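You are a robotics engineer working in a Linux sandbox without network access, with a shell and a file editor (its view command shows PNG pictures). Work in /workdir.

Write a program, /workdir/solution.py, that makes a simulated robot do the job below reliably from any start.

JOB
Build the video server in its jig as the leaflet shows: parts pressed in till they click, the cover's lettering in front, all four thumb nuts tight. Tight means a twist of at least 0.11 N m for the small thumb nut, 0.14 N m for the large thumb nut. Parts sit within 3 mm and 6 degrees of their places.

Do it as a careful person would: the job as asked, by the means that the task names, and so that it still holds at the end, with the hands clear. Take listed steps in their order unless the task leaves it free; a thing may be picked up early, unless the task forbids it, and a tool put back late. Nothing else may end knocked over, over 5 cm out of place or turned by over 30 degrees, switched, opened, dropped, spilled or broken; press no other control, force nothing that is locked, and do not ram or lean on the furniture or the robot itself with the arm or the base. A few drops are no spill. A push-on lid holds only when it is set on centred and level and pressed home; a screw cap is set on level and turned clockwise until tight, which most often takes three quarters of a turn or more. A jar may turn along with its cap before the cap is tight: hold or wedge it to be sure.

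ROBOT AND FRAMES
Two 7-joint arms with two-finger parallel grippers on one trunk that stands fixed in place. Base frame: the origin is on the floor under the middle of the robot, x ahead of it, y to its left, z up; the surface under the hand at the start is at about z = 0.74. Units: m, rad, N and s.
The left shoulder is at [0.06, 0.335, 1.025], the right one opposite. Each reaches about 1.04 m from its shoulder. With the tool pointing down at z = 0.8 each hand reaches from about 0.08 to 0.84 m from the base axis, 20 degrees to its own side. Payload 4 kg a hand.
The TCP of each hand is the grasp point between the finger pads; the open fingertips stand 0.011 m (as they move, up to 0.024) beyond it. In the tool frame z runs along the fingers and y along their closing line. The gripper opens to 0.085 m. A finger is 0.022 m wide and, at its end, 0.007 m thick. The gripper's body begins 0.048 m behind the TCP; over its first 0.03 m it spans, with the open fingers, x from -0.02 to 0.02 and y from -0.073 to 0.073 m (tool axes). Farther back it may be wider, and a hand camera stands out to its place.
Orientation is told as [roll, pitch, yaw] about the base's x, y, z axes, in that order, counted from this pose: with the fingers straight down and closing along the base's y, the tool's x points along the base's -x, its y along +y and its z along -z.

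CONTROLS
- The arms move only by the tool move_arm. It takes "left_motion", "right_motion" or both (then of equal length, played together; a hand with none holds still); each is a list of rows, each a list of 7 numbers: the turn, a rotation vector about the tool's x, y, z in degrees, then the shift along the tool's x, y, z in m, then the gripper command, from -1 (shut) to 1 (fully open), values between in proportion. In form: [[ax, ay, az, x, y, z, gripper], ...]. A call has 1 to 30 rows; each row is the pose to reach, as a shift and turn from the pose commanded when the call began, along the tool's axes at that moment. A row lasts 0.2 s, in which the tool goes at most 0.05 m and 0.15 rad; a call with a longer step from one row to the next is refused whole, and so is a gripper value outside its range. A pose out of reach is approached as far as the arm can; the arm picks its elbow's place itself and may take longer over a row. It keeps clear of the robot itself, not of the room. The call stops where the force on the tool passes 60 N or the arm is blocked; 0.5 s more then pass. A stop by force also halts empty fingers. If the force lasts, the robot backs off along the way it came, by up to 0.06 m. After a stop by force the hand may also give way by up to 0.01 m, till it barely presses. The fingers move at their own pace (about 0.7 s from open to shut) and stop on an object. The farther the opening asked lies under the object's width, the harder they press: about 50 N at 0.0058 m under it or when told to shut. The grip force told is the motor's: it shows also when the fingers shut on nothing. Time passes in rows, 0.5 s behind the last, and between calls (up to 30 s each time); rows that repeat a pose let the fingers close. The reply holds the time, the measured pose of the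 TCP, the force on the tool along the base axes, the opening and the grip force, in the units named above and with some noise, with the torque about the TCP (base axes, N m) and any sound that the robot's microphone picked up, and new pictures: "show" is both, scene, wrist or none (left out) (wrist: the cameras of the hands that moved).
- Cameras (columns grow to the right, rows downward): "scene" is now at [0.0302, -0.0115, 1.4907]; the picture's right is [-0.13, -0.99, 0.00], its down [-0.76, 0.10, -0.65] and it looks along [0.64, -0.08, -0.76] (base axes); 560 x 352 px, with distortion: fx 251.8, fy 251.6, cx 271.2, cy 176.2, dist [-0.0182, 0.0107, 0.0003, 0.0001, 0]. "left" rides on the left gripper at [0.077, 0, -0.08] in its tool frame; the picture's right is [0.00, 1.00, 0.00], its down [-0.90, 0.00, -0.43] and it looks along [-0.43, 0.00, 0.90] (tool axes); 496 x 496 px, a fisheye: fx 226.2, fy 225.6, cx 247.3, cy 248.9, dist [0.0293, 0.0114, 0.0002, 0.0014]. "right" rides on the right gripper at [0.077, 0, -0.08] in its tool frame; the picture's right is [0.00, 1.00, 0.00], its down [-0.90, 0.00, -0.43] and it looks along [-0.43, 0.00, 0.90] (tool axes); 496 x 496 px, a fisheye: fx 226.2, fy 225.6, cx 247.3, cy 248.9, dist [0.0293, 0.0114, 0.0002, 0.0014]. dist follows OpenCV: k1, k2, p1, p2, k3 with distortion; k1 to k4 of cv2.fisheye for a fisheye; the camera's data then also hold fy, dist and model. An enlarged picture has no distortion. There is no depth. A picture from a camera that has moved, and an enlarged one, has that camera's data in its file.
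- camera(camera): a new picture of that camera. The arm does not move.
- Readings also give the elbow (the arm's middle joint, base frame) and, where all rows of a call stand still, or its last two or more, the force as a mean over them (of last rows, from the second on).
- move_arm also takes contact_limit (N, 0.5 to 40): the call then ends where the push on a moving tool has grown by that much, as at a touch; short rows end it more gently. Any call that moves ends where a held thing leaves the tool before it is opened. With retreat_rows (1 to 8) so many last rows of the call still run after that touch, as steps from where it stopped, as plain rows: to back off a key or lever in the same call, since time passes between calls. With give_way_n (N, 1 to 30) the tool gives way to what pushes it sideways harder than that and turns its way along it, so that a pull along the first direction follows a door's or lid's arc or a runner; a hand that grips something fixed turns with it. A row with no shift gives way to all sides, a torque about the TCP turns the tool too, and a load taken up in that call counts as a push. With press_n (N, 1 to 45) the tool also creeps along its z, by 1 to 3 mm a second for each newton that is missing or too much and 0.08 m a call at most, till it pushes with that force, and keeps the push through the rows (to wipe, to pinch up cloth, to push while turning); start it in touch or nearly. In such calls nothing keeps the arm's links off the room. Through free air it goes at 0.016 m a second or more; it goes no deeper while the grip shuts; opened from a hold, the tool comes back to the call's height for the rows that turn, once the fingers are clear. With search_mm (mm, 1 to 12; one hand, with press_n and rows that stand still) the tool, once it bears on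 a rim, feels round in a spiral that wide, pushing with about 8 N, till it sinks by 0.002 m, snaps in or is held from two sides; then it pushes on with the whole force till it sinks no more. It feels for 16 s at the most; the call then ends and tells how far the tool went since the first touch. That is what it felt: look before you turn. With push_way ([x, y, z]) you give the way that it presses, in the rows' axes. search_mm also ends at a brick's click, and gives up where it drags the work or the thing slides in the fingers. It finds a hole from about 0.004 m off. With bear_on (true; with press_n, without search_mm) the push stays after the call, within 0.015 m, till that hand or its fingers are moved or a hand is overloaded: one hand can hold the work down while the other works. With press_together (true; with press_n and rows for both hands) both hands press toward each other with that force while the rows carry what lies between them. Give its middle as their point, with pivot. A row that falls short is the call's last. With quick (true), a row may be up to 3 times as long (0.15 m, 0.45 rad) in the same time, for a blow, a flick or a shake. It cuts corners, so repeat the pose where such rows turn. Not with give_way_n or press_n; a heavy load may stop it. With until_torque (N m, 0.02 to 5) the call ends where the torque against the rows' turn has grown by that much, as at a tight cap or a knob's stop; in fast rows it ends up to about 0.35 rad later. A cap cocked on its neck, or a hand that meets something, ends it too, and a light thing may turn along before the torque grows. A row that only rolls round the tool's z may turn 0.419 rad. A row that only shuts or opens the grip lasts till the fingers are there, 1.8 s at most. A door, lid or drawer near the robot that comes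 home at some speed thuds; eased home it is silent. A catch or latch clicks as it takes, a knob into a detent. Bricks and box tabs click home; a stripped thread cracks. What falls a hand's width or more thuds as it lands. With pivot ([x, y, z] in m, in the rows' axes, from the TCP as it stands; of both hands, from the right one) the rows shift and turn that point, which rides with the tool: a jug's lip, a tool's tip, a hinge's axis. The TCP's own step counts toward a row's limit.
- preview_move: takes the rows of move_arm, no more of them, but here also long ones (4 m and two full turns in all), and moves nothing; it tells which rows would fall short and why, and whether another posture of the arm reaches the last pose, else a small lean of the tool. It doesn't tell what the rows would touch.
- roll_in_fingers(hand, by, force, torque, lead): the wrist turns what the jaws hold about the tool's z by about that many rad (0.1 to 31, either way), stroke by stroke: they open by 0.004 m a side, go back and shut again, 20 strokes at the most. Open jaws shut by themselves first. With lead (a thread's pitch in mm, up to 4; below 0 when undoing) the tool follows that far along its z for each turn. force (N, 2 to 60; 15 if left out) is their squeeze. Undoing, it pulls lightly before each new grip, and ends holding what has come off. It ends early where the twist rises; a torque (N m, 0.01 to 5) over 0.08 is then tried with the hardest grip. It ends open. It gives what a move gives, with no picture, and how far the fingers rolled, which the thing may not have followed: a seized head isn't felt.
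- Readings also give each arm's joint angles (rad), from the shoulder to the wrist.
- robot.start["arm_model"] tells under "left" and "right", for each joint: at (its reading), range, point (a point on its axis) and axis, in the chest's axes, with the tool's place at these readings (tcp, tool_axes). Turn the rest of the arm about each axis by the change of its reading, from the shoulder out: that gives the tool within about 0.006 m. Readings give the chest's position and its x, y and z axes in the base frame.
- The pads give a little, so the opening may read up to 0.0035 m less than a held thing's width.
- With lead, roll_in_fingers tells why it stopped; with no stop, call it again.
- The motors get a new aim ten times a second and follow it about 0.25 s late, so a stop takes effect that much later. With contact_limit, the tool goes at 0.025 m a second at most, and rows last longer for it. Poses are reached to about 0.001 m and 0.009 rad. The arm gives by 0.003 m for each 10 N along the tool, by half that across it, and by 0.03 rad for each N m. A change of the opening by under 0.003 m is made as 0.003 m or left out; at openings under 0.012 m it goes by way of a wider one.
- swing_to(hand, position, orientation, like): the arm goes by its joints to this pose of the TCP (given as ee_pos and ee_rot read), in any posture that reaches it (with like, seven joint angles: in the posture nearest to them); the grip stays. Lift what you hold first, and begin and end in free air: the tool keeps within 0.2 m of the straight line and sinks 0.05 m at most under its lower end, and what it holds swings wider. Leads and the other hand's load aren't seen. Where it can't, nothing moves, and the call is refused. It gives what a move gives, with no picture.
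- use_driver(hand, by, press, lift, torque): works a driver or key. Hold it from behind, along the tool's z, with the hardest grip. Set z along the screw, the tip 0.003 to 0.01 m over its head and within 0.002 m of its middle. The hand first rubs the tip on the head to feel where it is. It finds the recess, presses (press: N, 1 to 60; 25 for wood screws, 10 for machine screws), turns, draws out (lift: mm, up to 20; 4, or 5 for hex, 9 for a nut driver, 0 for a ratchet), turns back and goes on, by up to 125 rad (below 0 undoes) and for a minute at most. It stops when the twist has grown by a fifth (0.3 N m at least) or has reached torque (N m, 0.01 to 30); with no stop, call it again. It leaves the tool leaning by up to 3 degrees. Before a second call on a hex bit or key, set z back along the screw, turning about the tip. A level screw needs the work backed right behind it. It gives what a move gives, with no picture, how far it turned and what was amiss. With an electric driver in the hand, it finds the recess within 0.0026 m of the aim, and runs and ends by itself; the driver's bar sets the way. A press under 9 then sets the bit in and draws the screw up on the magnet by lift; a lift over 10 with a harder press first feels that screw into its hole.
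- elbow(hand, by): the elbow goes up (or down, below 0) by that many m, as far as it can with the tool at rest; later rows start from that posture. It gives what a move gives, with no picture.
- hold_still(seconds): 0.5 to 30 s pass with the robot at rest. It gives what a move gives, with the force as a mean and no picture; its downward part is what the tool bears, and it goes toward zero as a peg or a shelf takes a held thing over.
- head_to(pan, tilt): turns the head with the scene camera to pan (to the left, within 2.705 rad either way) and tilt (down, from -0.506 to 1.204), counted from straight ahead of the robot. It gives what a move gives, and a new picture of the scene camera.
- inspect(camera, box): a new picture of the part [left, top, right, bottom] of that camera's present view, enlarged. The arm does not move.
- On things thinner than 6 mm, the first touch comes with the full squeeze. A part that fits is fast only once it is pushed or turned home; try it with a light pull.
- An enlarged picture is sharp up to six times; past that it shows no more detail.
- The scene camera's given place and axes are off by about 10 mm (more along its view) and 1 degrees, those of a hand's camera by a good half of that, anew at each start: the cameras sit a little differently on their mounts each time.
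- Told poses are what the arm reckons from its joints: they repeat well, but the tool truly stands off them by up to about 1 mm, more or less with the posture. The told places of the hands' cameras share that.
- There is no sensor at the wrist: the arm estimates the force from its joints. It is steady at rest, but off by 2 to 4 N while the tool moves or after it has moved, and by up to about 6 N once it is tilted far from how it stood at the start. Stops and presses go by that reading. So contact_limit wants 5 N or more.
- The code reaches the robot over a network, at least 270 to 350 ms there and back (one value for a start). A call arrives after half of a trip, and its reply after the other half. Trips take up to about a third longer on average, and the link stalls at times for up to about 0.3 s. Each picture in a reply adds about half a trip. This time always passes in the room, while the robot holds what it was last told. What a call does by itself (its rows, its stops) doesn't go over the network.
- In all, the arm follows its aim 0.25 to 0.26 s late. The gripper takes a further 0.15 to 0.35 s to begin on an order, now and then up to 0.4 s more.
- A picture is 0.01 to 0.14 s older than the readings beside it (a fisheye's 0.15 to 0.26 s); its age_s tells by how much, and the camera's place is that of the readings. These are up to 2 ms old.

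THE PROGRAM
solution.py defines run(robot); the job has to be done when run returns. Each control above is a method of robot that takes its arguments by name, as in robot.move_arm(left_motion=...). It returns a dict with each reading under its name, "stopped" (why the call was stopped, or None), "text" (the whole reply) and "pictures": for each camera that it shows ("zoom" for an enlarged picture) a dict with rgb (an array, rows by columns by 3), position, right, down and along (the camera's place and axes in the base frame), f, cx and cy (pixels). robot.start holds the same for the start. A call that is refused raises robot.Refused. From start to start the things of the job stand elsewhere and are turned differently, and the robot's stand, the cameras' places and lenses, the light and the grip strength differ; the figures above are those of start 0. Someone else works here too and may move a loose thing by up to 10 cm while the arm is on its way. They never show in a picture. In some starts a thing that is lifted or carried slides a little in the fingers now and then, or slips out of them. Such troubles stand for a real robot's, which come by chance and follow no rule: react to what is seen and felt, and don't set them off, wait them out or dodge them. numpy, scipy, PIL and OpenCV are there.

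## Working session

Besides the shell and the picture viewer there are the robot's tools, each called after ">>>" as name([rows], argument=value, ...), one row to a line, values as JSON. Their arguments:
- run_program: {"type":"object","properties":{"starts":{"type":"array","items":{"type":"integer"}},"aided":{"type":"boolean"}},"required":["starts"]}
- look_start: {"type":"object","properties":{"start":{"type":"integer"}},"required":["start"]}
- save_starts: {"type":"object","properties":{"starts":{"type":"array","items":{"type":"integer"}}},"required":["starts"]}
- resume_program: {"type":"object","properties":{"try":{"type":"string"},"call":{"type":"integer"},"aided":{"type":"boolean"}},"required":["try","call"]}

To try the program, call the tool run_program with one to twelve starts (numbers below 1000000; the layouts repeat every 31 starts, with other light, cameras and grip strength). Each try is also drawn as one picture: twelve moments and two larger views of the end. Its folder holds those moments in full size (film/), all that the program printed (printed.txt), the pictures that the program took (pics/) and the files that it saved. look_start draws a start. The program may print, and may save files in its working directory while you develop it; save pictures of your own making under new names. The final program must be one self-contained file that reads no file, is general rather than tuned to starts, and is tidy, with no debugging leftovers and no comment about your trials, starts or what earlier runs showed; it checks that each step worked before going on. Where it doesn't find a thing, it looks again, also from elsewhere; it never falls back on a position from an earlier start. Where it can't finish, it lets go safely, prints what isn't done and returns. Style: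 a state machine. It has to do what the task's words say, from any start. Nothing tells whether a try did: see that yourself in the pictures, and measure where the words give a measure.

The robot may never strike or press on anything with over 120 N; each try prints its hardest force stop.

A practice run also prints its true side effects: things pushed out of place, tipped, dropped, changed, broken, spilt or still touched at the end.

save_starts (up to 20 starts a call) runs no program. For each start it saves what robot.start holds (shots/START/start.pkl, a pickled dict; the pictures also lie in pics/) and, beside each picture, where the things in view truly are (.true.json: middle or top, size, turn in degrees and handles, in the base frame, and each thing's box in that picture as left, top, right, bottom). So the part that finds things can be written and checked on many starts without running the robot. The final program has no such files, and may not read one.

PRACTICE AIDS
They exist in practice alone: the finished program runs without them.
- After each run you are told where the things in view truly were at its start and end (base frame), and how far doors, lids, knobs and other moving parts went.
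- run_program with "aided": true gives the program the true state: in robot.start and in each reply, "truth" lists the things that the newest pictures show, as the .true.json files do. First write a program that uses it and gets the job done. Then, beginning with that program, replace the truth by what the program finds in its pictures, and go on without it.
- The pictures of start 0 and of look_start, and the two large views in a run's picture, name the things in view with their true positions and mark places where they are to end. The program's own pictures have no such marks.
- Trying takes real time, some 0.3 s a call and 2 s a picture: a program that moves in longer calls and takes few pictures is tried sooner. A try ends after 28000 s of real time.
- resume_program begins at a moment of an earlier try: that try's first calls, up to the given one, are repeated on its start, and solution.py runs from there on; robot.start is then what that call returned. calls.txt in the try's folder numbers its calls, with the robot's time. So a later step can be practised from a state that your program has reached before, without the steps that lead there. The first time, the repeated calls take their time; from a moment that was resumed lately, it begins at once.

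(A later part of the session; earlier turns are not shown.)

```bash
cd /workdir && cat src/m_hand.py src/n_setup.py
```

```text
# ---------------------------------------------------------------- a hand and its camera

FULL_OPENING = 0.085
SIGHT = np.array([-math.sin(0.27), 0.0, math.cos(0.27)])


class Trouble(Exception):
    """A step did not work out; the state machine decides where to go on."""


class Hand:
    def __init__(self, robot, name):
        self.robot, self.name = robot, name
        self.kinematics = Kinematics(robot.start, name)
        self.reply = robot.start
        self.lens = robot.start['pictures'][name]
        self.bias, self.cast = np.zeros(3), np.ones(3)
        self.told_mount = inverse(self.pose) @ camera_pose(self.lens)
        self.mount, self.aim = self.told_mount, self.pose
        self.asked, self.posture = FULL_OPENING, self.reading('joint angles')
        self.load, self.clicks = None, 0
        self.rest = self.kinematics.rest

    def reading(self, name):
        return self.reply[f'{self.name}_{name}']

    @property
    def pose(self):
        rotation = Rotation.from_euler('xyz', self.reading('ee_rot')).as_matrix()
        return pose(self.reading('ee_pos') + self.bias, rotation @ TOOL_DOWN)

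    @property
    def opening(self):
        return self.reading('width')

    @property
    def force(self):
        return np.array(self.reply.get(self.name + '_mean force', self.reading('wrist_force')))

    def body(self):
        """The hand and what it holds, in the tool's frame."""
        return gripper(self.opening) if self.load is None else gripper(self.opening) + self.load

    def send(self, poses, openings=None, **options):
        """One call of move_arm through these poses. Its rows count from the aim, which is kept track of here."""
        home, openings = inverse(self.aim), openings or [self.asked] * len(poses)
        rows = [np.r_[np.degrees(turn_of(home @ T)), (home @ T)[:3, 3], np.clip(2 * opening / FULL_OPENING - 1, -1, 1)]
                for T, opening in zip(poses, openings)]
        self.asked = openings[-1]
        self.call(self.robot.move_arm, **{self.name + '_motion': np.round(rows, 6).tolist()}, **options)
        if not self.reply['stopped'] and 'press_n' not in options and gap(self.pose, poses[-1])[0] < 0.9 * MM:
            self.aim = nudged(poses[-1], 0.35 * offset(self.pose, poses[-1]))

    def call(self, control, **arguments):
        self.reply = control(**arguments)
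        self.aim = self.pose
        self.clicks += any(sound in str(self.reply.get('heard')) for sound in ('snap', 'click'))

    def path(self, goals, step=0.04, swing=0.11):
        """Poses along straight lines through the goals, turning the way that the last joint has room for."""
        poses, start, roll = [], self.aim, self.reading('joint angles')[6]
        for goal in goals:
            (yaw0, lean0), (yaw1, lean1) = yaw_and_lean(start), yaw_and_lean(goal)
            yaw, shift = wrap(yaw1 - yaw0), goal[:3, 3] - start[:3, 3]
            if gap(start, goal)[1] > 0.2:
                wanted = self.kinematics.roll_sense * (roll - self.kinematics.roll(goal))
                yaw += 2 * math.pi * round((wanted - yaw) / (2 * math.pi))
            count = max(1, math.ceil(np.linalg.norm(shift) / step),
                        math.ceil(math.hypot(yaw, np.linalg.norm(lean1 - lean0)) / swing))
            poses += [pose(start[:3, 3] + s * shift, tool_rotation(yaw0 + s * yaw, lean0 + s * (lean1 - lean0)))
                      for s in np.arange(1, count + 1) / count]
            start, roll = goal, self.kinematics.roll(goal)
        return poses

    def follow(self, path, **options):
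        """Returns False if the tool was stopped or fell short."""
        while path:
            count = math.ceil(len(path) / math.ceil(len(path) / 30))
            self.send(path[:count], **options)
            distance, angle = gap(self.pose, path[count - 1])
            if self.reply['stopped'] or distance > 0.005 or angle > 0.025:
                return False
            path = path[count:]
        return True

    def move(self, goal, step=0.04, **options):
        return self.follow(self.path([goal], step), **options)

    def rise(self, height, step=5 * MM):
        return self.move(self.kinematics.within_reach(shifted(self.pose, height * UP)), step)

    def route(self, goal, scene, levels):
        """A path to the goal that keeps clear of the scene, over the first of these levels that will do; or None.

        A load is carried at the first level for as much of the way as may be."""
        start, body = self.aim, self.body()
        ends = [(T, min(0.015, body.at(T).clearance(scene))) for T in (start, goal)]
        strict = not self.kinematics.cramped(start)

        def over(T, level, inward=0.0):
            hanging = T[2, 3] - body.at(T).corners()[:, 2].min()
            toward = unit((self.kinematics.shoulder - T[:3, 3]) * [1, 1, 0])
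            return shifted(T, inward * toward + UP * max(0.0, level + hanging - T[2, 3]))

        def clear(T):
            needed = min(room + 0.15 * np.linalg.norm((T - end)[:2, 3]) for end, room in ends)
            return (body.at(T).clearance(scene, 0.016) > min(0.012, needed - 0.3 * abs(needed) - 0.3 * MM)
                    and not (strict and self.kinematics.cramped(T)))

        def ways():
            if gap(start, goal)[0] < 0.05:
                yield [goal]
            low = over(start, levels[0])
            across = self.path([low, shifted(goal, (low - goal)[2, 3] * UP)], 0.01)[len(self.path([low], 0.01)):]
            for level in levels:
                for share in (0.8, 0.6, 0.4, 0.2) if self.load and level > levels[0] else ():
                    bend = over(across[int(share * len(across))], levels[0])
                    yield [low, bend, over(bend, level), over(goal, level), goal]
                for inward in (0.0, 0.06, 0.12, -0.06):
                    yield [over(start, level, inward), over(goal, level, inward), goal]

        for way in ways():
            path = [self.kinematics.within_reach(T) for T in self.path(way, 0.01, 0.03)]
            if all(clear(T) for T in path):
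                return thinned(start, path)
        return None

    def settle(self, goal):
        """A short move, made again while the tool stands off its goal, as it does after a touch."""
        for _ in range(3):
            self.move(goal, 0.01)
            if gap(self.pose, goal)[0] < 0.7 * MM:
                break

    def swing(self, goal, like):
        """Goes to the goal by the joints, in the posture nearest to like."""
        orientation = Rotation.from_matrix(goal[:3, :3] @ TOOL_DOWN).as_euler('xyz')
        self.call(self.robot.swing_to, hand=self.name, position=(goal[:3, 3] - self.bias).tolist(),
                  orientation=orientation.tolist(), like=list(like))

    def unwind(self):
        """Rises and swings back to rest, into the posture for which the reach is reckoned."""
        self.rise(max(0.0, (self.rest - self.pose)[2, 3]), 0.04)
        self.swing(self.rest, self.posture)

    def push(self, force, rows=5, **options):
        """Presses straight down. The aim leans toward the shoulder, since the arm gives the other way under load."""
        way = unit(0.2 * unit((self.kinematics.shoulder - self.aim[:3, 3]) * [1, 1, 0]) - UP)
        self.send([self.aim] * rows, press_n=force, push_way=(way @ self.aim[:3, :3]).tolist(), **options)

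    def ease_off(self, goal):
        """A press leaves the commanded pose deep in the work. This brings it back to a goal at the tool."""
        try:
            self.swing(goal, self.reading('joint angles'))
        except self.robot.Refused:
            self.push(3, 12)

    def click_in(self, forces):
        """Presses harder and harder till something clicks or slides, then eases off. Returns whether it clicked."""
        clicks, start = self.clicks, self.pose
        for force in forces:
            self.push(force)
            note('pressed', self, force, offset(self.pose, start))
            if self.clicks > clicks or (start - self.pose)[2, 3] > 7 * MM:
                break
        self.ease_off(self.pose)
        note('pressed', self, 0, offset(self.pose, start))
        return self.clicks > clicks

    def stroke(self, start, angle, tight, wide, step=0.41):
        """Shuts the fingers at the start, rolls by the angle, opens them and rolls back."""
        rolls = [start @ spin(a) for a in np.linspace(0, angle, math.ceil(abs(angle) / step) + 1)]
        self.send(rolls + rolls[::-1], [tight] * len(rolls) + [wide] * len(rolls))

    def set_opening(self, opening):
        self.send([self.aim], [opening])

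    def vantage(self, points, distance, slant, scene, earlier=()):
        """The best pose from which to look at these points, from another side than the earlier views; or None."""
        centre, body = points.mean(0), self.body()
        leans = [np.zeros(3)] + [size * np.array([math.cos(a), math.sin(a), 0])
                                 for size in (0.25, 0.5) for a in np.arange(8) * math.pi / 4]
        turns = [tool_rotation(yaw, lean) for yaw in np.arange(12) * math.pi / 6 for lean in leans]
        tools = np.array([pose(centre - R @ (self.mount[:3, 3] + distance * SIGHT), R) for R in turns])
        sights, margins = tools[:, :3, :3] @ SIGHT, self.kinematics.margin(tools)
        costs = ((np.arccos(-sights[:, 2]) - slant) / 0.2) ** 2 + (1 - margins) - 3 * tools[:, 2, 2]
        costs += 0.2 * np.abs(self.kinematics.joints(tools)[2][:, 1] - self.reading('joint angles')[6])
        for view in earlier:
            costs += 3 * np.exp(-np.square(sights - unit(centre - view.pose[:3, 3])).sum(1) / 0.3)
        best, least = None, np.inf
        for index in np.argsort(costs):
            if costs[index] < least and margins[index] > 0.1 and body.at(tools[index]).clearance(scene) > 0.02:
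                cost = costs[index] + 6 * hidden_share(apply(tools[index], self.mount[:3, 3]), points, scene)
                if cost < least:
                    best, least = tools[index], cost
        return best

    def look(self, points, border=0.1):
        """An enlarged picture of the part of the camera's view in which these points lie."""
        self.call(self.robot.hold_still, seconds=0.5)
        local = apply(inverse(self.pose @ self.mount), points)
        radius = np.hypot(local[:, 0], local[:, 1]) + 1e-9
        angle = np.minimum(np.arctan2(radius, local[:, 2]), 0.95)
        angle = angle * np.polyval([*self.lens['dist'][::-1], 1.0], angle ** 2)
        pixels = self.lens['f'] * local[:, :2] * (angle / radius)[:, None] + [self.lens['cx'], self.lens['cy']]
        middle = (pixels.min(0) + pixels.max(0)) / 2
        size = self.lens['rgb'].shape[0]
        half = int(np.clip(np.ptp(pixels, axis=0).max() * (0.5 + border), 42, 0.36 * size))
        u, v = np.clip(middle, half + 0.08 * size, 0.92 * size - half).astype(int).tolist()
        data = self.robot.inspect(camera=self.name, box=[u - half, v - half, u + half, v + half])['pictures']['zoom']
        tool = pose(self.pose[:3, 3], (camera_pose(data) @ inverse(self.told_mount))[:3, :3])
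        return View(data, tool @ self.mount, tool, gripper(self.opening).at(tool), self.cast)


def thinned(start, path):
    """As few poses of a dense path as make rows of an allowed length and keep its corners."""
    kept, anchor = [], start
    for T, following in zip(path, path[1:]):
        distance, angle = gap(following, anchor)
        aside = np.linalg.norm(np.cross((T - anchor)[:3, 3], unit((following - anchor)[:3, 3])))
        if distance > 0.045 or angle > 0.135 or aside > MM:
            kept.append(T)
            anchor = T
    return kept + path[-1:]


# ---------------------------------------------------------------- finding the kit and tuning the cameras

TABLE_LEVEL = 0.74


def find_kit(picture):
    """Roughly where the chassis stands, from the blue mat in a picture of the scene camera; or None."""
    view, cell = View(picture, camera_pose(picture)), 4 * MM
    mat_size = 2 * MAT.half[0]
    xs, ys = np.arange(0.15, 1.2, cell), np.arange(-0.9, 0.9, cell)
    ground = np.stack(np.meshgrid(xs, ys, [TABLE_LEVEL + mat_size[2]]), -1)[:, :, 0]
    pixels = view.project(ground)
    tones, seen = tone(sample(view.smooth(0.5), pixels)), view.holds(pixels)
    tones -= np.median(tones[seen], 0)
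    blue = seen & (np.abs(tones - [-0.1, -0.42, -0.01]) < [0.6, 0.2, 0.06]).all(-1)
    blue = cv2.morphologyEx(np.uint8(blue), cv2.MORPH_OPEN, np.ones((3, 3), np.uint8))
    _, labels = cv2.connectedComponents(cv2.dilate(blue, np.ones((9, 9), np.uint8)))
    if not blue.any():
        return None
    points = ground[(labels == np.bincount(labels[blue > 0]).argmax()) & (blue > 0)]
    centre, size, angle = cv2.minAreaRect(np.float32(points[:, :2]))
    if np.abs(np.sort(size) - mat_size[:2]).max() > 0.05:
        return None
    yaw = wrap(2 * math.radians(angle + 90 * (size[0] > size[1]))) / 2
    return pose([*centre, ground[0, 0, 2]]) @ spin(yaw) @ pose(-MAT.centre[0] * [1, 1, 0])


def tuning_poses(hand, kit):
    """Six poses from which the hand's camera sees the chassis, turned and leaning differently."""
    side, outward = hand.kinematics.side, unit((kit[:3, 3] - hand.kinematics.shoulder) * [1, 1, 0])
    for yaw, lean in ((1.57, 0.4), (0, 0.4), (0, 0), (1.57, 0), (3.14, 0), (-1.57, 0)):
        rotation = tool_rotation(math.atan2(outward[1], outward[0]) + side * (yaw + 0.3), np.cross(outward, UP) * lean)
        yield pose(kit[:3, 3] - rotation @ (hand.mount[:3, 3] + (0.25 + 0.1 * lean) * SIGHT), rotation)


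def tune(views, told_mount, kit, level=None):
    """Where the camera truly sits on its hand, where the chassis stands, and the share of its edges met."""
    mount = told_mount
    for span in (0.04, 0.008, 0.003):
        sights, shares = [], []
        for view in views:
            view.pose = view.told = view.tool @ mount
            ground = (MAT + TABLE).at(kit)
            T = snap([Evidence(view, ground + view.hand)], CHASSIS.solid, kit, span, 1.6 * span,
                     3 * MM if span > 0.01 else 2 * MM)[1]
            share, T = fit([view], CHASSIS.solid, T, ground, min(0.008, 0.6 * span),
                           (0.005, 0.005, 0.03, 0.02, 0.02, 0.03))
            sights.append((view.tool, inverse(view.told) @ T))
            shares.append(share)

        def misfits(x, start=kit):
            camera, T = told_mount @ nudged(np.eye(4), x[:6]), nudged(start, x[6:])
            rows = [offset(inverse(tool @ camera) @ T, seen) / [3e-4, 3e-4, 6e-4, 0.003, 0.003, 0.002]
                    for tool, seen in sights]
            touched = 0.0 if level is None else (T[2, 3] - level) / 1e-4
            return np.concatenate(rows + [x[:6] / [0.008, 0.008, 0.008, 0.012, 0.012, 0.012], T[2, :2] / 0.002,
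                                          [touched]])

        x = least_squares(misfits, np.zeros(12), loss='soft_l1', f_scale=2, x_scale=1e-3).x
        mount, kit = told_mount @ nudged(np.eye(4), x[:6]), nudged(kit, x[6:])
    return mount, kit, float(np.median(shares))
```

```bash
cd /workdir && sed -n 1,280p src/p_job.py
```

```text
# ---------------------------------------------------------------- the job

THREAD, PITCH = 5 * MM, 0.8 * MM
SHORTEST_STROKE = 0.8
HOVER = 20 * MM
PLAINEST_FIRST = (COVER, BOARD, CAGE, DISK, POWER, CARD, FAN, SINK, MEMORY, LARGE_NUT, SMALL_NUT)
SURVEY_SPOTS = ((10, 170), (160, 90), (160, 290), (0, 310))
OUTER_SPOTS = ((0, 0), (-170, 90), (-170, 290), (-30, 460), (140, 460))
EMPTY_HEIGHTS, CARRYING_HEIGHTS = (0.13, 0.17, 0.09, 0.06), (0.03, 0.05, 0.07, 0.1, 0.13, 0.17)
LIKELY, SURE = 0.52, 0.66
MOST_SETBACKS = 14


class Part:
    """One part of the kit and its seat in the chassis.

    Coming down, it first meets the server at entry above the seat, and is surely in its guide below catch.
    It is fast once it has clicked or has been tightened, and seated once that has been checked by eye."""

    def __init__(self, kind, x, y, z, entry, catch, clicks=True, twist=None):
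        self.kind, self.seat, self.entry, self.catch = kind, spot(x, y, z), entry * MM, catch * MM
        self.clicks, self.twist = clicks and not twist, twist
        self.pose = self.last_place = None
        self.fast = self.seated = self.worked = False
        self.setbacks = self.vain_presses = 0
        self.failures = []

    def solid(self):
        return self.kind.solid.at(self.pose)

    def centre(self):
        return apply(self.pose, self.kind.middle)


def leaflet():
    return ([Part(BOARD, 0, 35, 10, 12, 2.5, clicks=False)]
            + [Part(SMALL_NUT, x, y, 11.6, 10.4, 7.5, twist=0.11) for x, y in STUDS[::-1]]
            + [Part(POWER, 8, 76, 11.6, 4.9, 3.7), Part(CARD, -8, -8, 11.6, 6.6, 5.3),
               Part(MEMORY, -42, 21, 11.6, 6.5, 4.8), Part(SINK, -4, 35, 13.5, 4.5, 2.6),
               Part(FAN, -4, 35, 33.5, 5, 3.2), Part(CAGE, 0, -63, 3.6, 5.4, 3.2),
               Part(DISK, 0, -78, 7.7, 26, 5), Part(DISK, 0, -48, 7.7, 26, 5),
               Part(COVER, 0, 0, 3.3, 95, 2.5, clicks=False)]
            + [Part(LARGE_NUT, x, y, 89, 9, 7, twist=0.14) for x, y in POSTS])


def patch(centre, radius):
    """Points that mark out a level round patch."""
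    return centre + radius * np.array([[1, 0, 0], [-1, 0, 0], [0, 1, 0], [0, -1, 0], [0, 0, 0]])


class Job:
    """The state machine. Each state returns the next one, or raises Trouble, which leads to recover()."""

    def __init__(self, robot):
        self.robot = robot
        self.hands = [Hand(robot, 'right'), Hand(robot, 'left')]
        self.hand = self.hands[0]
        self.parts = leaflet()
        self.grasps = functools.lru_cache(None)(Grasps)
        self.kit = self.part = self.move = None
        self.false_starts = 0

    def run(self):
        state = self.set_up
        while state:
            try:
                state = state()
            except (Trouble, ValueError, self.robot.Refused) as trouble:
                state = self.after(trouble, state)

    def after(self, trouble, state):
        """Counts a setback, and tells in which state to go on."""
        print('Trouble:', trouble)
        if state == self.finish:
            return None
        if self.part is None:
            self.false_starts += 1
            return self.set_up if self.false_starts < 4 else self.finish
        self.part.setbacks += 1
        return self.recover if self.part.setbacks <= MOST_SETBACKS else self.finish

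    # what is known

    def server(self):
        return join([CHASSIS.solid] + [part.kind.solid.at(part.seat) for part in self.parts if part.seated])

    def surroundings(self, without=None):
        loose = [part.solid() for part in self.parts
                 if part.pose is not None and not part.seated and part is not without]
        return join([FIXTURES.at(self.kit)] + loose)

    def scene(self, without=None):
        return self.surroundings(without) + self.server().at(self.kit)

    def on_kit(self, x, y):
        return apply(self.kit, np.array([x, y, 0]) * MM)

    def in_seat(self, part):
        """Whether the part stands in its seat or in the guide to it."""
        seat = self.kit @ part.seat
        shift = part.centre() - apply(seat, part.kind.middle)
        angle = math.acos(min(1.0, part.pose[2, 2])) if part.twist else part.kind.apart(part.pose, seat)[1]
        height = 2.8 * MM if part.fast else part.catch + MM
        return np.linalg.norm(shift[:2]) < 2.8 * MM and -3 * MM < shift[2] < height and angle < 0.1

    def holding(self):
        width = self.move.width
        return self.hand.load is not None and self.hand.opening > max(0.3 * width, width - 4.5 * MM)

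    def first_move(self, source, stops, limit, failures=()):
        """The first Move of a way from the source to the seat on which the part is set down so often; or None."""
        part = self.part
        grasps, scene, thread = self.grasps(part.kind), self.scene(part), THREAD if part.twist else 0.0
        if not stops:
            seats = [Target(shifted(T, thread * UP), part.entry - thread + HOVER, coaxial=part.twist is not None)
                     for T in part.kind.alike(self.kit @ part.seat)]
            return plan_move(self.hands, grasps, source, seats, scene, limit, failures)
        for places in places_aside(part.kind, source, self.kit, scene)[:3 if source is part.pose else 2]:
            for _ in range(3):
                move = plan_move(self.hands, grasps, source, places, scene, limit, failures)
                if move is None:
                    break
                if self.first_move(move.target.pose, stops - 1, limit):
                    return move
                places = [place for place in places if part.kind.apart(place.pose, move.target.pose)[1] > 0.7]
        return None

    # getting about and looking

    def travel(self, hand, goal):
        """Brings this hand to the goal, the other one out of the way first."""
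        if hand is not self.hand:
            self.go(self.hand.rest)
            self.hand = hand
        self.go(goal)

    def go(self, goal):
        """Moves the hand to the goal. If its wrist is bent backward, or a joint runs out, it unwinds on the way."""
        hand = self.hand
        scene, heights = (self.scene(self.part), CARRYING_HEIGHTS) if hand.load else (self.scene(), EMPTY_HEIGHTS)
        for unwind in (hand.reading('joint angles')[5] < 0 and not hand.load, True):
            if unwind:
                hand.unwind()
            path = hand.route(goal, scene, self.kit[2, 3] + np.array(heights))
            if path is None:
                raise Trouble('there is no clear way for the hand')
            if hand.follow(path):
                return
            if hand.reply['stopped']:
                break
        raise Trouble(f'the hand did not get through: {hand.reply["stopped"] or "out of reach"}')

    def views_of(self, centre, radius, distance, slant, count=1):
        """Pictures of a patch by the nearer hand, each from another side."""
        hand = min(self.hands, key=lambda hand: np.linalg.norm(centre - hand.kinematics.shoulder))
        points, views = patch(centre, radius), []
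        for _ in range(count):
            vantage = hand.vantage(points, distance, slant, self.scene(self.part), views)
            if vantage is not None:
                self.travel(hand, vantage)
                views.append(hand.look(points, 0.0))
        return views

    def recognise(self, part, views, least_merit, thorough=True):
        """Whether these views show the part. Its pose is then the one found, and else unknown.

        Less merit will do for a find at the very place where the part was thought to be."""
        twins = [other.pose for other in self.parts
                 if other.kind is part.kind and other is not part and other.pose is not None]
        expected = [self.kit @ part.seat] * thorough if part.pose is None else [part.pose]
        finds = Finder(views, part.kind, self.scene(part), twins).find(expected, thorough)
        note('recognise', part, finds)
        if finds and part.pose is not None and part.kind.apart(finds[0][2], part.pose)[0] < 3 * MM:
            least_merit = LIKELY
        part.pose = finds[0][2] if finds and finds[0][0] > least_merit else None
        return part.pose is not None

    def look_closely(self, part):
        """Whether two close views bear out where the part is thought to be."""
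        radius = part.kind.radius
        views = self.views_of(part.centre(), 1.1 * radius + 0.025, max(0.18, 0.12 + 1.7 * radius), 0.45, 2)
        if self.recognise(part, views, SURE):
            part.last_place = part.centre()
        return part.pose is not None

    def feel_floor(self, kit):
        """The level of the chassis as the fingertips feel it. After a touch they stand a little over its floor."""
        hand, floor = self.hand, 2 * CHASSIS.solid.half[0, 2] + 0.5 * MM
        hand.asked = 0.0
        touch = kit @ pose([0, -0.055, floor + tip_depth(0)], tool_rotation(-math.pi / 2))
        self.go(shifted(touch, 8 * MM * UP))
        hand.move(shifted(touch, -8 * MM * UP), step=MM, contact_limit=6)
        touched, level = hand.reply['stopped'], hand.pose[2, 3] - tip_depth(0) - floor
        note('touch', level, hand.force)
        hand.move(shifted(touch, 20 * MM * UP))
        hand.asked = FULL_OPENING
        return level if touched else None

    def measure_in_hand(self, view):
        """Finds where the part sits in the fingers, farther afield if it seems to have slid."""
        part, move, scene = self.part, self.move, self.scene(self.part)
        tips = view.tool @ pose([0, 0, tip_depth(move.width) - 5 * MM])
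        expected = view.tool @ move.in_hand
        share, T = fit([view], part.kind.solid, expected, scene, 3 * MM, HELD, tips)
        if share < 0.85 * move.share:
            slides = [shifted(expected, slide * MM * way) for way in (UP, tips[:3, 0]) for slide in (-8, -4, 4)]
            slides += [tips @ spin(angle, ON_Y) @ inverse(tips) @ expected for angle in (-0.25, -0.1, 0, 0.1, 0.25)]
            slid = max((fit([view], part.kind.solid, U, scene, 4 * MM, SLID, tips) for U in slides), key=lambda f: f[0])
            note('slid', share, slid[0], offset(slid[1], expected) * 1000)
            if slid[0] > share + 0.1:
                share, T = slid
        note('in hand', part, share, T, expected)
        move.in_hand = inverse(view.tool) @ T
        self.hand.load = part.kind.solid.at(move.in_hand)

    def measure_server(self, view, pivot, *held):
        """Finds the server afresh, since the kit can slide on the table. Returns how it has moved."""
        server, others = self.server(), join([self.surroundings(self.part), *held])
        share, kit = fit([view], server, self.kit, others, 3 * MM, IN_JIG, pivot)
        snapped = snap([Evidence(view, others + view.hand)], server, self.kit, 14 * MM, 0.04)[1]
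        if gap(snapped @ inverse(self.kit) @ pivot, kit @ inverse(self.kit) @ pivot)[0] > 2.5 * MM:
            slid = fit([view], server, snapped, others, 3 * MM, IN_JIG, pivot)
            note('server slid', share, slid[0], offset(slid[1], kit) * 1000)
            if slid[0] > share + 0.07:
                share, kit = slid
        note('server', share, kit)
        moved = kit @ inverse(self.kit) if share > 0.35 else np.eye(4)
        self.kit = moved @ self.kit
        return moved

    def straddle(self, start, opening):
        """Brings the open fingers to both sides of a nut, from above unless they are there already."""
        hand = self.hand
        hand.asked = opening
        if hand.opening < opening - 3 * MM or hand.pose[2, 3] > start[2, 3] + 4 * MM:
            hand.set_opening(opening)
            hand.rise(max(0.0, (start - hand.pose)[2, 3] + 12 * MM))
            hand.settle(shifted(start, 12 * MM * UP))
            if not hand.move(shifted(start, MM * UP), step=3 * MM, contact_limit=8):
                raise Trouble(f'the fingers met something beside the {self.part.kind.name}')
        hand.settle(start)

    def release(self, play, rise):
        hand = self.hand
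        hand.set_opening(min(FULL_OPENING, self.move.width + 2 * play))
        hand.load = self.move = None
        hand.rise(rise, 0.015)

    def let_go(self):
        """Gives up the move, setting down first whatever the hand holds."""
        hand = self.hand
        if self.move is not None and self.move.hand is hand:
            if self.holding():
                hand.move(shifted(hand.pose, -0.3 * UP), step=5 * MM, contact_limit=6)
            self.release(4 * MM, 30 * MM)
        self.move = None

    # states

    def set_up(self):
        for hand in self.hands:
            hand.move(hand.rest)
            hand.posture = hand.reading('joint angles')
        reply = self.robot.head_to(pan=-0.12 + 0.2 * math.sin(2 * self.false_starts), tilt=0.87)
        self.kit = find_kit(reply['pictures']['scene'])
        note('kit', self.kit)
        if self.kit is None:
            raise Trouble('the kit is not in view')
        return self.tune_cameras

    def tune_cameras(self):
        for hand in self.hands:
            views, hand.bias = [], np.zeros(3)
            for goal in tuning_poses(hand, self.kit):
                self.travel(hand, goal)
                views.append(hand.look(apply(self.kit, patch(np.zeros(3), 0.125) * [0.7, 1, 1]), 0.02))
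            hand.cast = np.median([colour_cast(view, paints_seen(view, self.scene() + view.hand), 'mat')
                                   for view in views], 0)
```

```bash
cd /workdir && sed -n 281,560p src/p_job.py
```

```text
            for view in views:
                view.cast = hand.cast
            _, kit, share = tune(views, hand.told_mount, self.kit)
            note('tuned', hand.name, kit, share)
            if share < 0.5:
                raise Trouble('the chassis is not where it seemed to be')
            hand.mount, kit, share = tune(views, hand.told_mount, kit, self.feel_floor(kit))
            note('tuned', hand.name, kit, share)
            if hand is self.hands[0]:
                self.kit = kit
            hand.bias = (self.kit - kit)[:3, 3]
            hand.aim = hand.pose
        return self.survey

    def survey(self):
        """Finds all loose parts."""
        sides = self.hand.kinematics.side * np.array([1, -1])
        views = [view for side in sides for x, y in SURVEY_SPOTS
                 for view in self.views_of(self.on_kit(x, side * y), 0.13, 0.31, 0.3)]
        for kind in PLAINEST_FIRST:
            for part in self.parts:
                if part.kind is kind and not part.seated and part is not self.part:
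                    if self.recognise(part, views, LIKELY, thorough=False):
                        part.last_place = part.centre()
        return self.choose

    def choose(self):
        self.part = next((part for part in self.parts if not part.seated), None)
        return self.locate if self.part else self.finish

    def locate(self):
        """Measures the part from close by."""
        part = self.part
        if part.setbacks > MOST_SETBACKS:
            return self.finish
        if part.pose is None:
            return self.search
        if not self.look_closely(part):
            raise Trouble(f'the {part.kind.name} is not where it was')
        return self.judge

    def search(self):
        """Looks for the part round its last place, then farther and farther off."""
        part = self.part
        last = self.kit[:3, 3] if part.last_place is None else part.last_place
        places = [self.on_kit(x, y) for x, y in {(x, side * y) for x, y in SURVEY_SPOTS + OUTER_SPOTS for side in (1, -1)}]
        for place in [last] + sorted(places, key=lambda place: np.linalg.norm(place - last)):
            views = self.views_of(place, 0.12 + 0.5 * part.kind.radius, 0.3, 0.35, 2)
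            if self.recognise(part, views, LIKELY) and self.look_closely(part):
                return self.judge
        part.setbacks += 2
        raise Trouble(f'the {part.kind.name} is nowhere to be seen')

    def judge(self):
        """A part that stands in its seat only has to be made fast, unless it will not go down from there."""
        part = self.part
        if self.in_seat(part) and part.vain_presses < 2:
            return self.secure
        part.fast, part.vain_presses = False, 0
        return self.plan

    def plan(self):
        """Chooses a grasp that takes the part to its seat, or to the first of as few places on the way as may be."""
        part = self.part
        moves = (self.first_move(part.pose, stops, limit, part.failures)
                 for limit in (7.5, 12)[part.setbacks > 7:] for stops in range(4))
        self.move = next(filter(None, moves), None)
        note('plan', part, self.move)
        if self.move is None:
            raise Trouble(f'there is no way to hold the {part.kind.name}')
        return self.grip

    def grip(self):
        part, move, hand = self.part, self.move, self.move.hand
        scene, at = self.scene(part), part.pose @ move.tool
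        openings = [min(FULL_OPENING, move.width + 2 * play * MM) for play in (10, 7, 4)]
        hand.asked = next((o for o in openings if gripper(o).at(at).clearance(scene) > 4 * MM), openings[-1])
        corners = part.solid().corners()
        rise = corners[:, 2].max() - gripper(hand.asked).at(at).corners()[:, 2].min() + 12 * MM
        self.travel(hand, hand.kinematics.within_reach(shifted(at, rise * UP)))
        if hidden_share(apply(hand.pose, hand.mount[:3, 3]), corners, scene) < 0.6:
            view = hand.look(corners, 0.2)
            move.share, T = fit([view], part.kind.solid, part.pose, scene, 3 * MM, LYING)
            note('pregrasp', part, move.share, T, view)
            if move.share < 0.27 or part.kind.apart(T, part.pose)[0] > 4 * MM:
                raise Trouble(f'the {part.kind.name} has moved')
            part.pose, at = T, T @ move.tool
        graze = 0.8 * MM * (gripper(move.width).at(at).clearance(scene) < MM)
        path = hand.path([shifted(at, rise * UP), shifted(at, -graze * UP)], 4 * MM)
        hand.follow([hand.kinematics.within_reach(T) for T in path], contact_limit=8)
        if gap(hand.pose, at)[0] > 3 * MM:
            raise Trouble(f'the fingers met something on their way to the {part.kind.name}')
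        hand.set_opening(0.0)
        note('gripped', part, hand.opening, move.width, hand.reading('grasp_force'))
        move.in_hand = shifted(move.in_hand, (at - hand.pose)[:3, 3] @ at[:3, :3] * [1, 0, 1])
        hand.load = part.kind.solid.at(move.in_hand)
        if not self.holding() or hand.opening > move.width + 2.5 * MM:
            hand.load = None
            raise Trouble(f'the fingers missed the {part.kind.name}')
        pull = min(40, 18 + 8 * len(part.failures))
        if not hand.move(hand.kinematics.within_reach(shifted(at, 12 * MM * UP)), step=4 * MM, contact_limit=pull):
            if self.holding():
                hand.move(at)
                hand.load = None
            raise Trouble(f'the {part.kind.name} did not come up')
        return self.align

    def align(self):
        """Carries the part over its target, and measures both in one picture."""
        part, move, hand, target = self.part, self.move, self.hand, self.move.target
        self.go(hand.kinematics.within_reach(shifted(target.pose @ inverse(move.in_hand), target.rise * UP)))
        solids = hand.load.at(hand.pose) + part.kind.solid.at(target.pose)
        view = hand.look(np.r_[solids.corners(), patch(target.pose[:3, 3], 0.04)], 0.05)
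        self.measure_in_hand(view)
        if target.aside:
            return self.set_aside
        target.pose = self.measure_server(view, target.pose, hand.load.at(view.tool)) @ target.pose
        return self.insert

    def lower(self, free):
        """Lowers the part toward its target till it touches, slowly from this height on. Returns the tool's goal."""
        hand, target = self.hand, self.move.target
        home = target.pose @ inverse(self.move.in_hand)
        hand.settle(shifted(home, max(free + 8 * MM, (hand.pose - home)[2, 3] - 12 * MM) * UP))
        hand.move(shifted(home, -6 * MM * UP), step=2.5 * MM, contact_limit=7)
        note('down', self.part, offset(hand.pose, home))
        if not self.holding():
            raise Trouble(f'the {self.part.kind.name} left the fingers')
        return home

    def set_aside(self):
        part, target = self.part, self.move.target
        home = self.lower(0.0)
        part.pose = shifted(target.pose, (self.hand.pose - home)[:3, 3] * [1, 1, 0])
        part.setbacks += 1
        self.release(6 * MM, 45 * MM)
        return self.locate

    def insert(self):
        """Lowers the part into its guide, feeling round if it meets the rim, and presses it as the grip allows."""
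        part, hand, target = self.part, self.hand, self.move.target
        home = self.lower(target.rise - HOVER)
        level = home[2, 3] - (THREAD if part.twist else 0.0)
        first = height = hand.pose[2, 3] - level
        guided = height < part.catch
        if not guided:
            hand.push(12, 3, search_mm=2.5 + 1.5 * min(1, self.move.setbacks + part.setbacks))
            note('searched', part, offset(hand.pose, home))
            height = hand.pose[2, 3] - level
            guided = height < part.catch + (MM if hand.reply['stopped'] or first - height > MM else 0.0)
            foot = hand.pose @ self.move.in_hand
            hand.ease_off(nudged(foot, np.r_[0, 0, 0, swing_between(foot[:3, 2], UP)]) @ inverse(self.move.in_hand))
        hold = min(45, hand.reading('grasp_force'))
        if part.clicks and height < part.catch + 2 * MM:
            part.fast = hand.click_in([force for force in (14, 24, 34) if force < hold - 4] + [hold])
        elif not part.twist:
            part.fast = height < part.catch
        if not (guided or part.fast):
            raise Trouble(f'the {part.kind.name} does not go into its place')
        part.pose, part.worked = target.pose, False
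        self.release(2.5 * MM, 25 * MM)
        return self.check

    def check(self):
        """A look at the part in its seat. If that leaves a doubt, it is measured afresh."""
        part = self.part
        view = self.hand.look(np.r_[part.solid().corners(), patch(part.centre(), 0.04)], 0.05)
        share, T = fit([view], part.kind.solid, part.pose, self.scene(part), 3 * MM, GUIDED)
        note('check', part, share, T, view)
        part.pose = T
        if share < 0.45 or not self.in_seat(part):
            raise Trouble(f'the {part.kind.name} does not seem to be in its place')
        return self.secure

    def secure(self):
        part = self.part
        if part.fast:
            part.seated, part.pose = True, self.kit @ part.seat
            return self.choose
        return self.screw if part.twist else self.press

    def press(self):
        """Pushes the part home with the shut fingertips."""
        part, hand = self.part, self.hand
        touch = thumb_pose(hand, part, self.scene(part))
        if touch is None:
            raise Trouble(f'there is no room to press the {part.kind.name}')
        hand.asked = 0.0
        self.go(shifted(touch, 14 * MM * UP))
        hand.settle(shifted(touch, 6 * MM * UP))
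        hand.move(shifted(touch, -8 * MM * UP), step=2 * MM, contact_limit=6)
        note('down', part, offset(hand.pose, touch))
        clicked = hand.click_in((15, 27, 37, 45, 45) if part.clicks else (20,))
        height = (hand.pose - touch + part.pose - self.kit @ part.seat)[2, 3]
        hand.rise(35 * MM, 0.015)
        part.fast = clicked or height < 1.5 * MM and (part.worked or not part.clicks)
        part.pose, part.worked = shifted(part.pose, (self.kit @ part.seat - part.pose)[2, 3] * UP), True
        if not part.fast:
            part.vain_presses += 1
            raise Trouble(f'the {part.kind.name} did not click')
        return self.check

    def screw(self):
        """Runs the nut down with a light grip, turns it till the twist stops the fingers twice running, and
        finishes with two strokes of the hardest grip, in which the fingers slip round it."""
        part, hand = self.part, self.hand
        width, whole = 2 * part.kind.grips[0][1].half[0, 1], 2 * math.pi * THREAD / PITCH
        part.pose = pose(np.r_[part.pose[:2, 3], (self.kit @ part.seat)[2, 3]])
        start, angle = free_turn(hand, part.pose, part.kind, self.scene(part))
        note('stroke', start, angle)
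        if angle < SHORTEST_STROKE:
            raise Trouble(f'there is no room to turn the {part.kind.name}')
        wide = hand.asked = width + 6 * MM
        self.go(shifted(start, 16 * MM * UP))
        self.straddle(start, wide)
        if not part.worked:
            part.worked, count = True, math.ceil((whole - 3) / angle)
            for _ in range(count):
                hand.stroke(start, (whole - 3) / count, width - 2.5 * MM, wide)
                note('turned', offset(hand.pose, start)[:3] * 1000, hand.force)
                if hand.reply['stopped']:
                    break
        stops = misses = 0
        for _ in range(math.ceil(whole / min(angle, 2.5))):
            hand.call(self.robot.roll_in_fingers, hand=hand.name, by=min(angle, 2.5), lead=PITCH / MM,
                      torque=2 * part.twist)
            note('rolled', part, offset(hand.pose, start))
            stops, misses = (stops + 1) * ('twist' in str(hand.reply['stopped'])), misses + (hand.opening < width)
            part.fast = stops > 1 and hand.reply['fingers rolled'] < 0.9
            self.straddle(shifted(start, -0.4 * MM * misses * UP), wide)
            if part.fast or misses > 2 or stops > 3:
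                break
        for _ in range(2 * part.fast):
            note('closing')
            hand.stroke(hand.aim, SHORTEST_STROKE, 0.0, wide, step=0.11)
        note('closing')
        hand.rise(25 * MM, 0.015)
        if not part.fast:
            raise Trouble(f'the {part.kind.name} did not get tight')
        return self.check

    def recover(self):
        """A part still held is tried again, then put back; one that is lost is looked for under the hand."""
        part, move, hand = self.part, self.move, self.hand
        if move is not None and self.holding():
            move.setbacks += 1
            hand.rise(15 * MM)
            if move.setbacks == 2:
                part.failures.append((hand, part.pose @ move.tool))
                move.target = Target(part.pose, 25 * MM, aside=True)
            if move.setbacks < 4:
                return self.align
        elif move is not None and hand.load is None:
            part.failures.append((move.hand, part.pose @ move.tool))
        if hand.load is not None:
            part.pose, part.last_place = None, np.r_[hand.pose[:2, 3], self.kit[2, 3]]
        self.let_go()
        for view in self.views_of(self.kit[:3, 3], 0.125, 0.28, 0.3):
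            self.measure_server(view, self.kit)
        return self.survey if part.setbacks % 4 == 0 else self.locate

    def finish(self):
        undone = [part.kind.name for part in self.parts if not part.seated]
        print('Not done: ' + ', '.join(undone) if undone else 'The server is built.')
        self.let_go()
        if self.kit is not None:
            self.go(self.hand.rest)


def run(robot):
    Job(robot).run()
```

```bash
cd /workdir && cat dev/hook.py dev/build.py dev/lr dev/sub.py dev/t.py dev/endtruth.py dev/nuts.py; ls runs | tail -30; df -h /workdir | tail -1
```

```text
# ======== development harness
import pickle, traceback, base64, zlib, time as _time
np.set_printoptions(precision=2, suppress=True, linewidth=250)
class Dev:
    job=None; log=None; calls=0; truth={}; views=[]; states={}; t=0
KINDS={k.name:k for k in PLAINEST_FIRST}
def L(*a):
    Dev.log.write(f'[{Dev.calls} {Dev.t:.0f}s] '+' '.join(str(x) for x in a)+'\n'); Dev.log.flush()
def mmdeg(o): return np.r_[o[:3]*1000,np.degrees(o[3:])]
def terr(part,T):
    c=apply(T,part.kind.middle); ts=[t for t in Dev.truth.get(part.kind.name,[])]
    if not ts: return ''
    t=min(ts,key=lambda t:np.linalg.norm(c-t['centre']))
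    return f"err {(c-t['centre'])*1000} tilt {np.degrees(np.arccos(np.clip(T[2,2],-1,1))):.0f}/{t['tilt']}"
def note(what,*a):
    J=Dev.job
    if what=='recognise':
        part,found=a; L('#',what,part.kind.name,' '.join(f'{m:.2f}/{s:.2f}' for m,s,_ in found[:3]),terr(part,found[0][2]) if found else '')
    elif what=='plan':
        part,m=a
        L('# plan',part.kind.name,*((m.hand.name,'tool',m.tool[:3,3]*1000,'z',m.tool[:3,2],'y',m.tool[:3,1],'w',round(m.width*1000,1),'aside' if m.target.aside else '',(inverse(J.kit)@m.target.pose)[:3,3]*1000,'tilts',[round(float(np.degrees(np.arccos(-(T@m.tool)[2,2].clip(-1,1))))) for T in (part.pose,m.target.pose)]) if m else ('NONE',)))
    elif what in('pregrasp','check'):
        part,share,T,v=a; L('#',what,part.kind.name,round(share,2),mmdeg(offset(T,part.pose)),terr(part,T))
    elif what=='in hand':
        part,share,T,exp=a; o=offset(T,exp); R=J.hand.pose[:3,:3]; L('# in hand',part.kind.name,round(share,2),mmdeg(np.r_[o[:3]@R,o[3:]@R]),terr(part,T))
    elif what=='server':
        L('# server',round(a[0],2),mmdeg(offset(a[1],J.kit)))
    elif what=='pressed':
        h=a[0]; L('# pressed',a[1],mmdeg(a[2]),'F',h.force,'w',h.opening)
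    elif what in('down','searched','rolled'):
        L('#',what,a[0].kind.name,mmdeg(a[1]),'F',J.hand.force,'w',J.hand.opening)
    elif what=='closing':
        if Dev.truth:
            J.robot.camera(camera=J.hand.name)
            t=min(Dev.truth.get(J.part.kind.name,[dict(centre=np.zeros(3),yaw=0)]),key=lambda t:np.linalg.norm(t['centre']-J.part.centre()))
            L('# closing',t['centre'],t['yaw'],J.hand.opening)
    elif what=='turned':
        if PEEK and Dev.calls%3==0: J.robot.camera(camera=J.hand.name)
        t=min(Dev.truth.get(J.part.kind.name,[dict(centre=np.zeros(3),yaw=0)]),key=lambda t:np.linalg.norm(t['centre']-J.part.centre()))
        if PEEK or np.abs(a[0]).max()>1.2: L('# turned',*a,t['centre'],t['yaw'])
    else:
        L('#',what,*[x.kind.name if isinstance(x,Part) else (np.r_[x[:3,3]*1000,np.degrees(turn_of(x))] if isinstance(x,np.ndarray) and x.shape==(4,4) else round(x,4) if isinstance(x,float) else x) for x in a])
class Spy:
    def __init__(self,robot): self._r=robot; self.start=robot.start; self.Refused=robot.Refused
    def __getattr__(self,name):
        f=getattr(self._r,name)
        def call(**k):
            r=f(**k); Dev.calls+=1; Dev.t=r.get('time_s',Dev.t)
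            if Dev.t>LIMIT: raise SystemError('time limit')
            if r.get('truth'):
                by={}
                for t in r['truth']: by.setdefault(t['name'],[]).append(t)
                Dev.truth.update(by)
            opts={a:(np.round(b,2).tolist() if isinstance(b,list) else b) for a,b in k.items() if not a.endswith('_motion') and a not in('box','camera')}
            extra={a:b for a,b in r.items() if a not in self.start and a not in('pictures','truth') and not any(w in a for w in ('mean force','joints allow','times; it','taken','stopped in row','head'))}
            if r.get('stopped') or extra or name=='roll_in_fingers': L('   ',name,opts,(r.get('stopped') or '').replace('the force on the tool changed by as much as was asked','CONTACT').split('; the commanded')[0],extra or '')
            return r
        return call
_look=Hand.look
def look(self,points,border=0.1):
    v=_look(self,points,border); J=Dev.job
    Dev.views.append(dict(call=Dev.calls,state=Dev.state,hand=self.name,jpg=cv2.imencode('.jpg',v.rgb,[cv2.IMWRITE_JPEG_QUALITY,96,cv2.IMWRITE_JPEG_SAMPLING_FACTOR,cv2.IMWRITE_JPEG_SAMPLING_FACTOR_444])[1],f=v.f,cx=v.centre[0],cy=v.centre[1],tool=v.tool,told=v.told,opening=self.opening,cast=self.cast,snap=snapshot(J),truth=dict(Dev.truth)))
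    return v
Hand.look=look
_follow=Hand.follow
def follow(self,path,**k):
    ok=_follow(self,path,**k)
    if not ok and not self.reply['stopped']: L('    short',self.name,mmdeg(offset(self.pose,path[-1])),self.reading('joint angles'),'margin',round(float(self.kinematics.margin(np.array(path)).min()),2))
    return ok
Hand.follow=follow
def snapshot(J):
    m=J.move
    return dict(job={k:v for k,v in J.__dict__.items() if k not in('robot','hands','hand','parts','grasps','part','move','trouble')},hand=J.hands.index(J.hand),part=J.parts.index(J.part) if J.part else None,
        parts=[{k:v for k,v in p.__dict__.items() if k in('pose','seated','fast','worked','setbacks','last_place','vain_presses','drops','failures_')} for p in J.parts],
        hands=[{k:v for k,v in h.__dict__.items() if k in('bias','cast','told_mount','mount','asked','posture')} for h in J.hands],loaded=[h.load is not None for h in J.hands],
        move=m and dict({k:v for k,v in m.__dict__.items() if k not in('hand','target')},hand=J.hands.index(m.hand),target=dict(m.target.__dict__)))
def restore(J,s):
    J.__dict__.update(s['job']); J.part=None if s['part'] is None else J.parts[s['part']]; J.hand=J.hands[s.get('hand',1)]
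    for p,d in zip(J.parts,s['parts']): p.__dict__.update(d)
    if s['move']:
        J.move=Move.__new__(Move); J.move.__dict__.update(s['move']); J.move.hand=J.hands[s['move']['hand']]; J.move.target=Target(None,0); J.move.target.__dict__.update(s['move']['target'])
    for h,d,l in zip(J.hands,s['hands'],s['loaded']): h.__dict__.update(d); h.load=J.part.kind.solid.at(J.move.in_hand) if l and 'hand' in s else None
def run(robot):
    Dev.log=open('log.txt','w'); spy=Spy(robot); t0=_time.process_time(); first=robot.start
    if RESUME:
        R=pickle.loads(zlib.decompress(base64.b64decode(RESUME))); spy.start=R['start']; Dev.calls=R['call']
    else: R=None
    for t in first.get('truth',[]): Dev.truth.setdefault(t['name'],[]).append(t)
    base={k:v for k,v in spy.start.items() if k not in('pictures','truth')}
    base['pictures']={k:dict(v,rgb=np.zeros((v['rgb'].shape[0],1),np.uint8)) for k,v in spy.start['pictures'].items()}
    J=Dev.job=Job(spy); state=J.set_up
    if R:
        restore(J,R['snap']); state=getattr(J,R['state']); r=robot.hold_still(seconds=0.5); Dev.calls+=1
        for h in J.hands: h.reply=r; h.aim=h.pose
    try:
        while state:
            Dev.state=state.__name__; Dev.states[Dev.calls,Dev.state]=pickle.loads(pickle.dumps(snapshot(J)))
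            if STOP and STOP(J,Dev.state): break
            L('==',Dev.state,J.part.kind.name if J.part else '')
            try: state=state()
            except (Trouble,robot.Refused) as t:
                L('!! TROUBLE',t); state=J.after(t,state)
    except Exception:
        L(traceback.format_exc()); print(traceback.format_exc()[-600:])
    print('seated',sum(p.seated for p in J.parts),'calls',Dev.calls,'pics',len(Dev.views),'cpu',round(_time.process_time()-t0))
    pickle.dump(dict(views=Dev.views,states=Dev.states,start=base),open('dev.pkl','wb'))
_send=Hand.send
def send(self,poses,*a,**k):
    _send(self,poses,*a,**k); o=mmdeg(offset(self.pose,poses[-1]))
    if TRACE or (np.linalg.norm(o[:3])>2.2 and not self.reply['stopped'] and 'press_n' not in k): L('    off',self.name,len(poses),o,'F',self.force,'w',self.opening,self.reading('grasp_force'))
Hand.send=send
TRACE=False; PEEK=False
"""build.py [--stop expr] [--resume run call state] [--extra file]"""
import sys,glob,pickle,base64,zlib
a=sys.argv[1:]; src=''.join(open(f).read() for f in sorted(glob.glob('/workdir/src/*.py')))
tail='\nRESUME=None\nSTOP=None\nLIMIT=%s\n'%(a[a.index('--limit')+1] if '--limit' in a else 2500)
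if '--stop' in a: tail+='STOP=lambda J,s: '+a[a.index('--stop')+1]+'\n'
if '--resume' in a:
    i=a.index('--resume'); D=pickle.load(open(f'/workdir/runs/{a[i+1]}/dev.pkl','rb')); call=int(a[i+2])
    key=[k for k in D['states'] if k[0]==call and k[1]==a[i+3]][0]
    tail+='RESUME=%r\n'%base64.b64encode(zlib.compress(pickle.dumps(dict(start=D['start'],call=call,state=key[1],snap=D['states'][key]))))
if '--extra' in a: tail+=open(a[a.index('--extra')+1]).read()
open('/workdir/solution.py','w').write(src+open('/workdir/dev/hook.py').read()+tail)
#!/bin/bash
# lr run fromcall tocall [grep]
awk -v a=$2 -v b=$3 '/^\[/{c=substr($1,2)+0; if(c>=a&&c<=b)print}' /workdir/runs/$1/log.txt | grep -v '# cost\|== \|# find' | grep -E "${4:-.}" | cut -c1-${W:-190} | head -${N:-40}
def _path(f):
    return '/workdir/'+(f if '/' in f else f'src/{f}.py')
def sub(f,a,b,n=1):
    f=_path(f); s=open(f).read(); assert a in s,(f,a); open(f,'w').write(s.replace(a,b) if n==0 else s.replace(a,b,n))
def between(f,a,b,new):
    """replace from the start of a up to (not including) b; b=None: to the end"""
    f=_path(f); s=open(f).read(); i=s.index(a); j=len(s) if b is None else s.index(b,i+1); open(f,'w').write(s[:i]+new+s[j:])
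exec(open('/workdir/dev/lib.py').read())
import multiprocessing as mp
cv2.setNumThreads(1)
LOG=[]
def note(w,*a): LOG.append((w,a))
def one(name):
    V,D=loadrun(name); out=[]; G=functools.lru_cache(None)(Grasps)
    for key,s in D['states'].items():
        if key[1]!='plan': continue
        vs=[v for v in V if v.call<=key[0]][-2:]; J=jobat(D,s); p=J.part; J.grasps=G
        if 'nut' not in p.kind.name: continue
        J.recognise(p,vs,SURE); F=[a for w,a in LOG if w=='recognise'][-1][1]
        t=min(vs[1].o['truth'][p.kind.name],key=lambda t:np.linalg.norm(t['centre']-apply(F[0][2],p.kind.middle)))
        other=[f for f in F if F[0][2][:3,2]@f[2][:3,2]<0]
        line=f"{name[4:]} {key[0]} {p.kind.name[:5]} true {t['tilt']} got {flips(F[0][2])} {F[0][0]:.2f}/{F[0][1]:.2f} flip "+(f"{other[0][0]:.2f}/{other[0][1]:.2f}" if other else '-')
        if 'plan' in sys.argv and p.pose is not None and flips(p.pose):
            t0=time.process_time(); p.setbacks=0
            try:
                J.plan(); m=J.move; tip=apply(m.tool,[0,0,tip_depth(m.width)]); P=np.c_[np.zeros((90,2)),np.linspace(3,p.kind.size[2]*1000-0.6,90)*MM]; Q=apply(inverse(m.tool),P)
                cover=((Q[:,2]<tip_depth(m.width)-MM)&(np.abs(Q[:,0])<0.010)).mean()*(p.kind.size[2]*1000-3.6)
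                lift=-gripper(m.width).at(m.target.pose@m.tool).clearance(J.scene(p))
                line+=f" | w {m.width*1000:.0f} to {flips(m.target.pose)} tilts {[round(float(np.degrees(np.arccos(-(T@m.tool)[2,2].clip(-1,1))))) for T in (p.pose,m.target.pose)]} cover {cover:.1f} lift {lift*1000:.1f}"
            except Trouble: line+=' NONE'
            line+=f' t {time.process_time()-t0:.0f}'
        out.append(line)
    return '\n'.join(out)
with mp.Pool(2) as P:
    for r in P.imap(one,[a for a in sys.argv[1:] if a!='plan']): print(r,flush=True)
exec(open('/workdir/dev/lib.py').read())
for name in sys.argv[1:]:
    D=pickle.load(open(f'/workdir/runs/{name}/dev.pkl','rb')); tr=D['views'][-1]['truth']
    print(name,' | '.join(f"{k.split()[-1][:4]} "+','.join(f"{t['tilt']}" for t in v) for k,v in tr.items() if k in [p.name for p in PLAINEST_FIRST]))
print(tr['memory module'])

MOST_SETBACKS=12; RNG=np.random.default_rng(int(_time.time())%1000)
class X: order=[13,1,12,2,13]; invert=True; steps=0
def choose(self):
    if not X.order: return None
    self.part=self.parts[X.order.pop(0)]; X.invert=True; X.steps=0; self.part.setbacks=0; self.part.failures=[]
    return self.locate
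Job.choose=choose
def flipped(part): 
    m=pose(part.kind.middle); return part.pose@m@spin(math.pi,ON_X)@inverse(m)
def true_of(part):
    ts=Dev.truth.get(part.kind.name,[]); return min(ts,key=lambda t:np.linalg.norm(t['centre']-part.centre())) if ts else None
_plan=Job.plan
def plan(self):
    part=self.part; t=true_of(part); X.steps+=1; part.setbacks=min(part.setbacks,5)
    L('# STATE',part.kind.name,'invert' if X.invert else 'real','flips',flips(part.pose),'true tilt',t and t['tilt'])
    if t and abs(flips(part.pose)*90-t['tilt'])>120: L('# WRONG FLIP'); part.pose=flipped(part)
    if X.steps>9: L('# GAVE UP'); return self.choose
    if X.invert and (flips(part.pose)==2 or X.steps>4): X.invert=False
    if X.invert: part.pose=flipped(part)
    return _plan(self)
Job.plan=plan
_align=Job.align
def align(self):
    part,move,hand=self.part,self.move,self.hand
    if move.target.aside: return _align(self)
    side=np.sign((inverse(self.kit)@part.pose)[1,3])
    at=self.on_kit(RNG.uniform(-70,20),side*RNG.uniform(150,230))+UP*RNG.uniform(0.05,0.12)
    yaw,_=yaw_and_lean(hand.pose); out=unit((at-hand.kinematics.shoulder)*[1,1,0])
    self.go(pose(at,tool_rotation(yaw,np.cross(out,UP)*RNG.uniform(0,0.7))))
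    L('# FORCED DROP',part.kind.name,apply(inverse(self.kit),at)*1000)
    self.release(7*MM,20*MM); part.pose,part.last_place=None,np.r_[at[:2],self.kit[2,3]]
    return self.choose
Job.align=align
015_start19
016_start19
017_start19
018_start19
019_start19
020_start19
021_start19
022_start19
023_start0
023_start8
024_start0
025_start0
025_start19
026_start0
027_start0
028_start1
028_start19
028_start8
029_start2
030_start2
031_start1
031_start10
031_start19
031_start4
032_start1
033_start1
034_start1
035_start19
036_start35
036_start50
/dev/vda        252G  2.2G   79G   3% /
```

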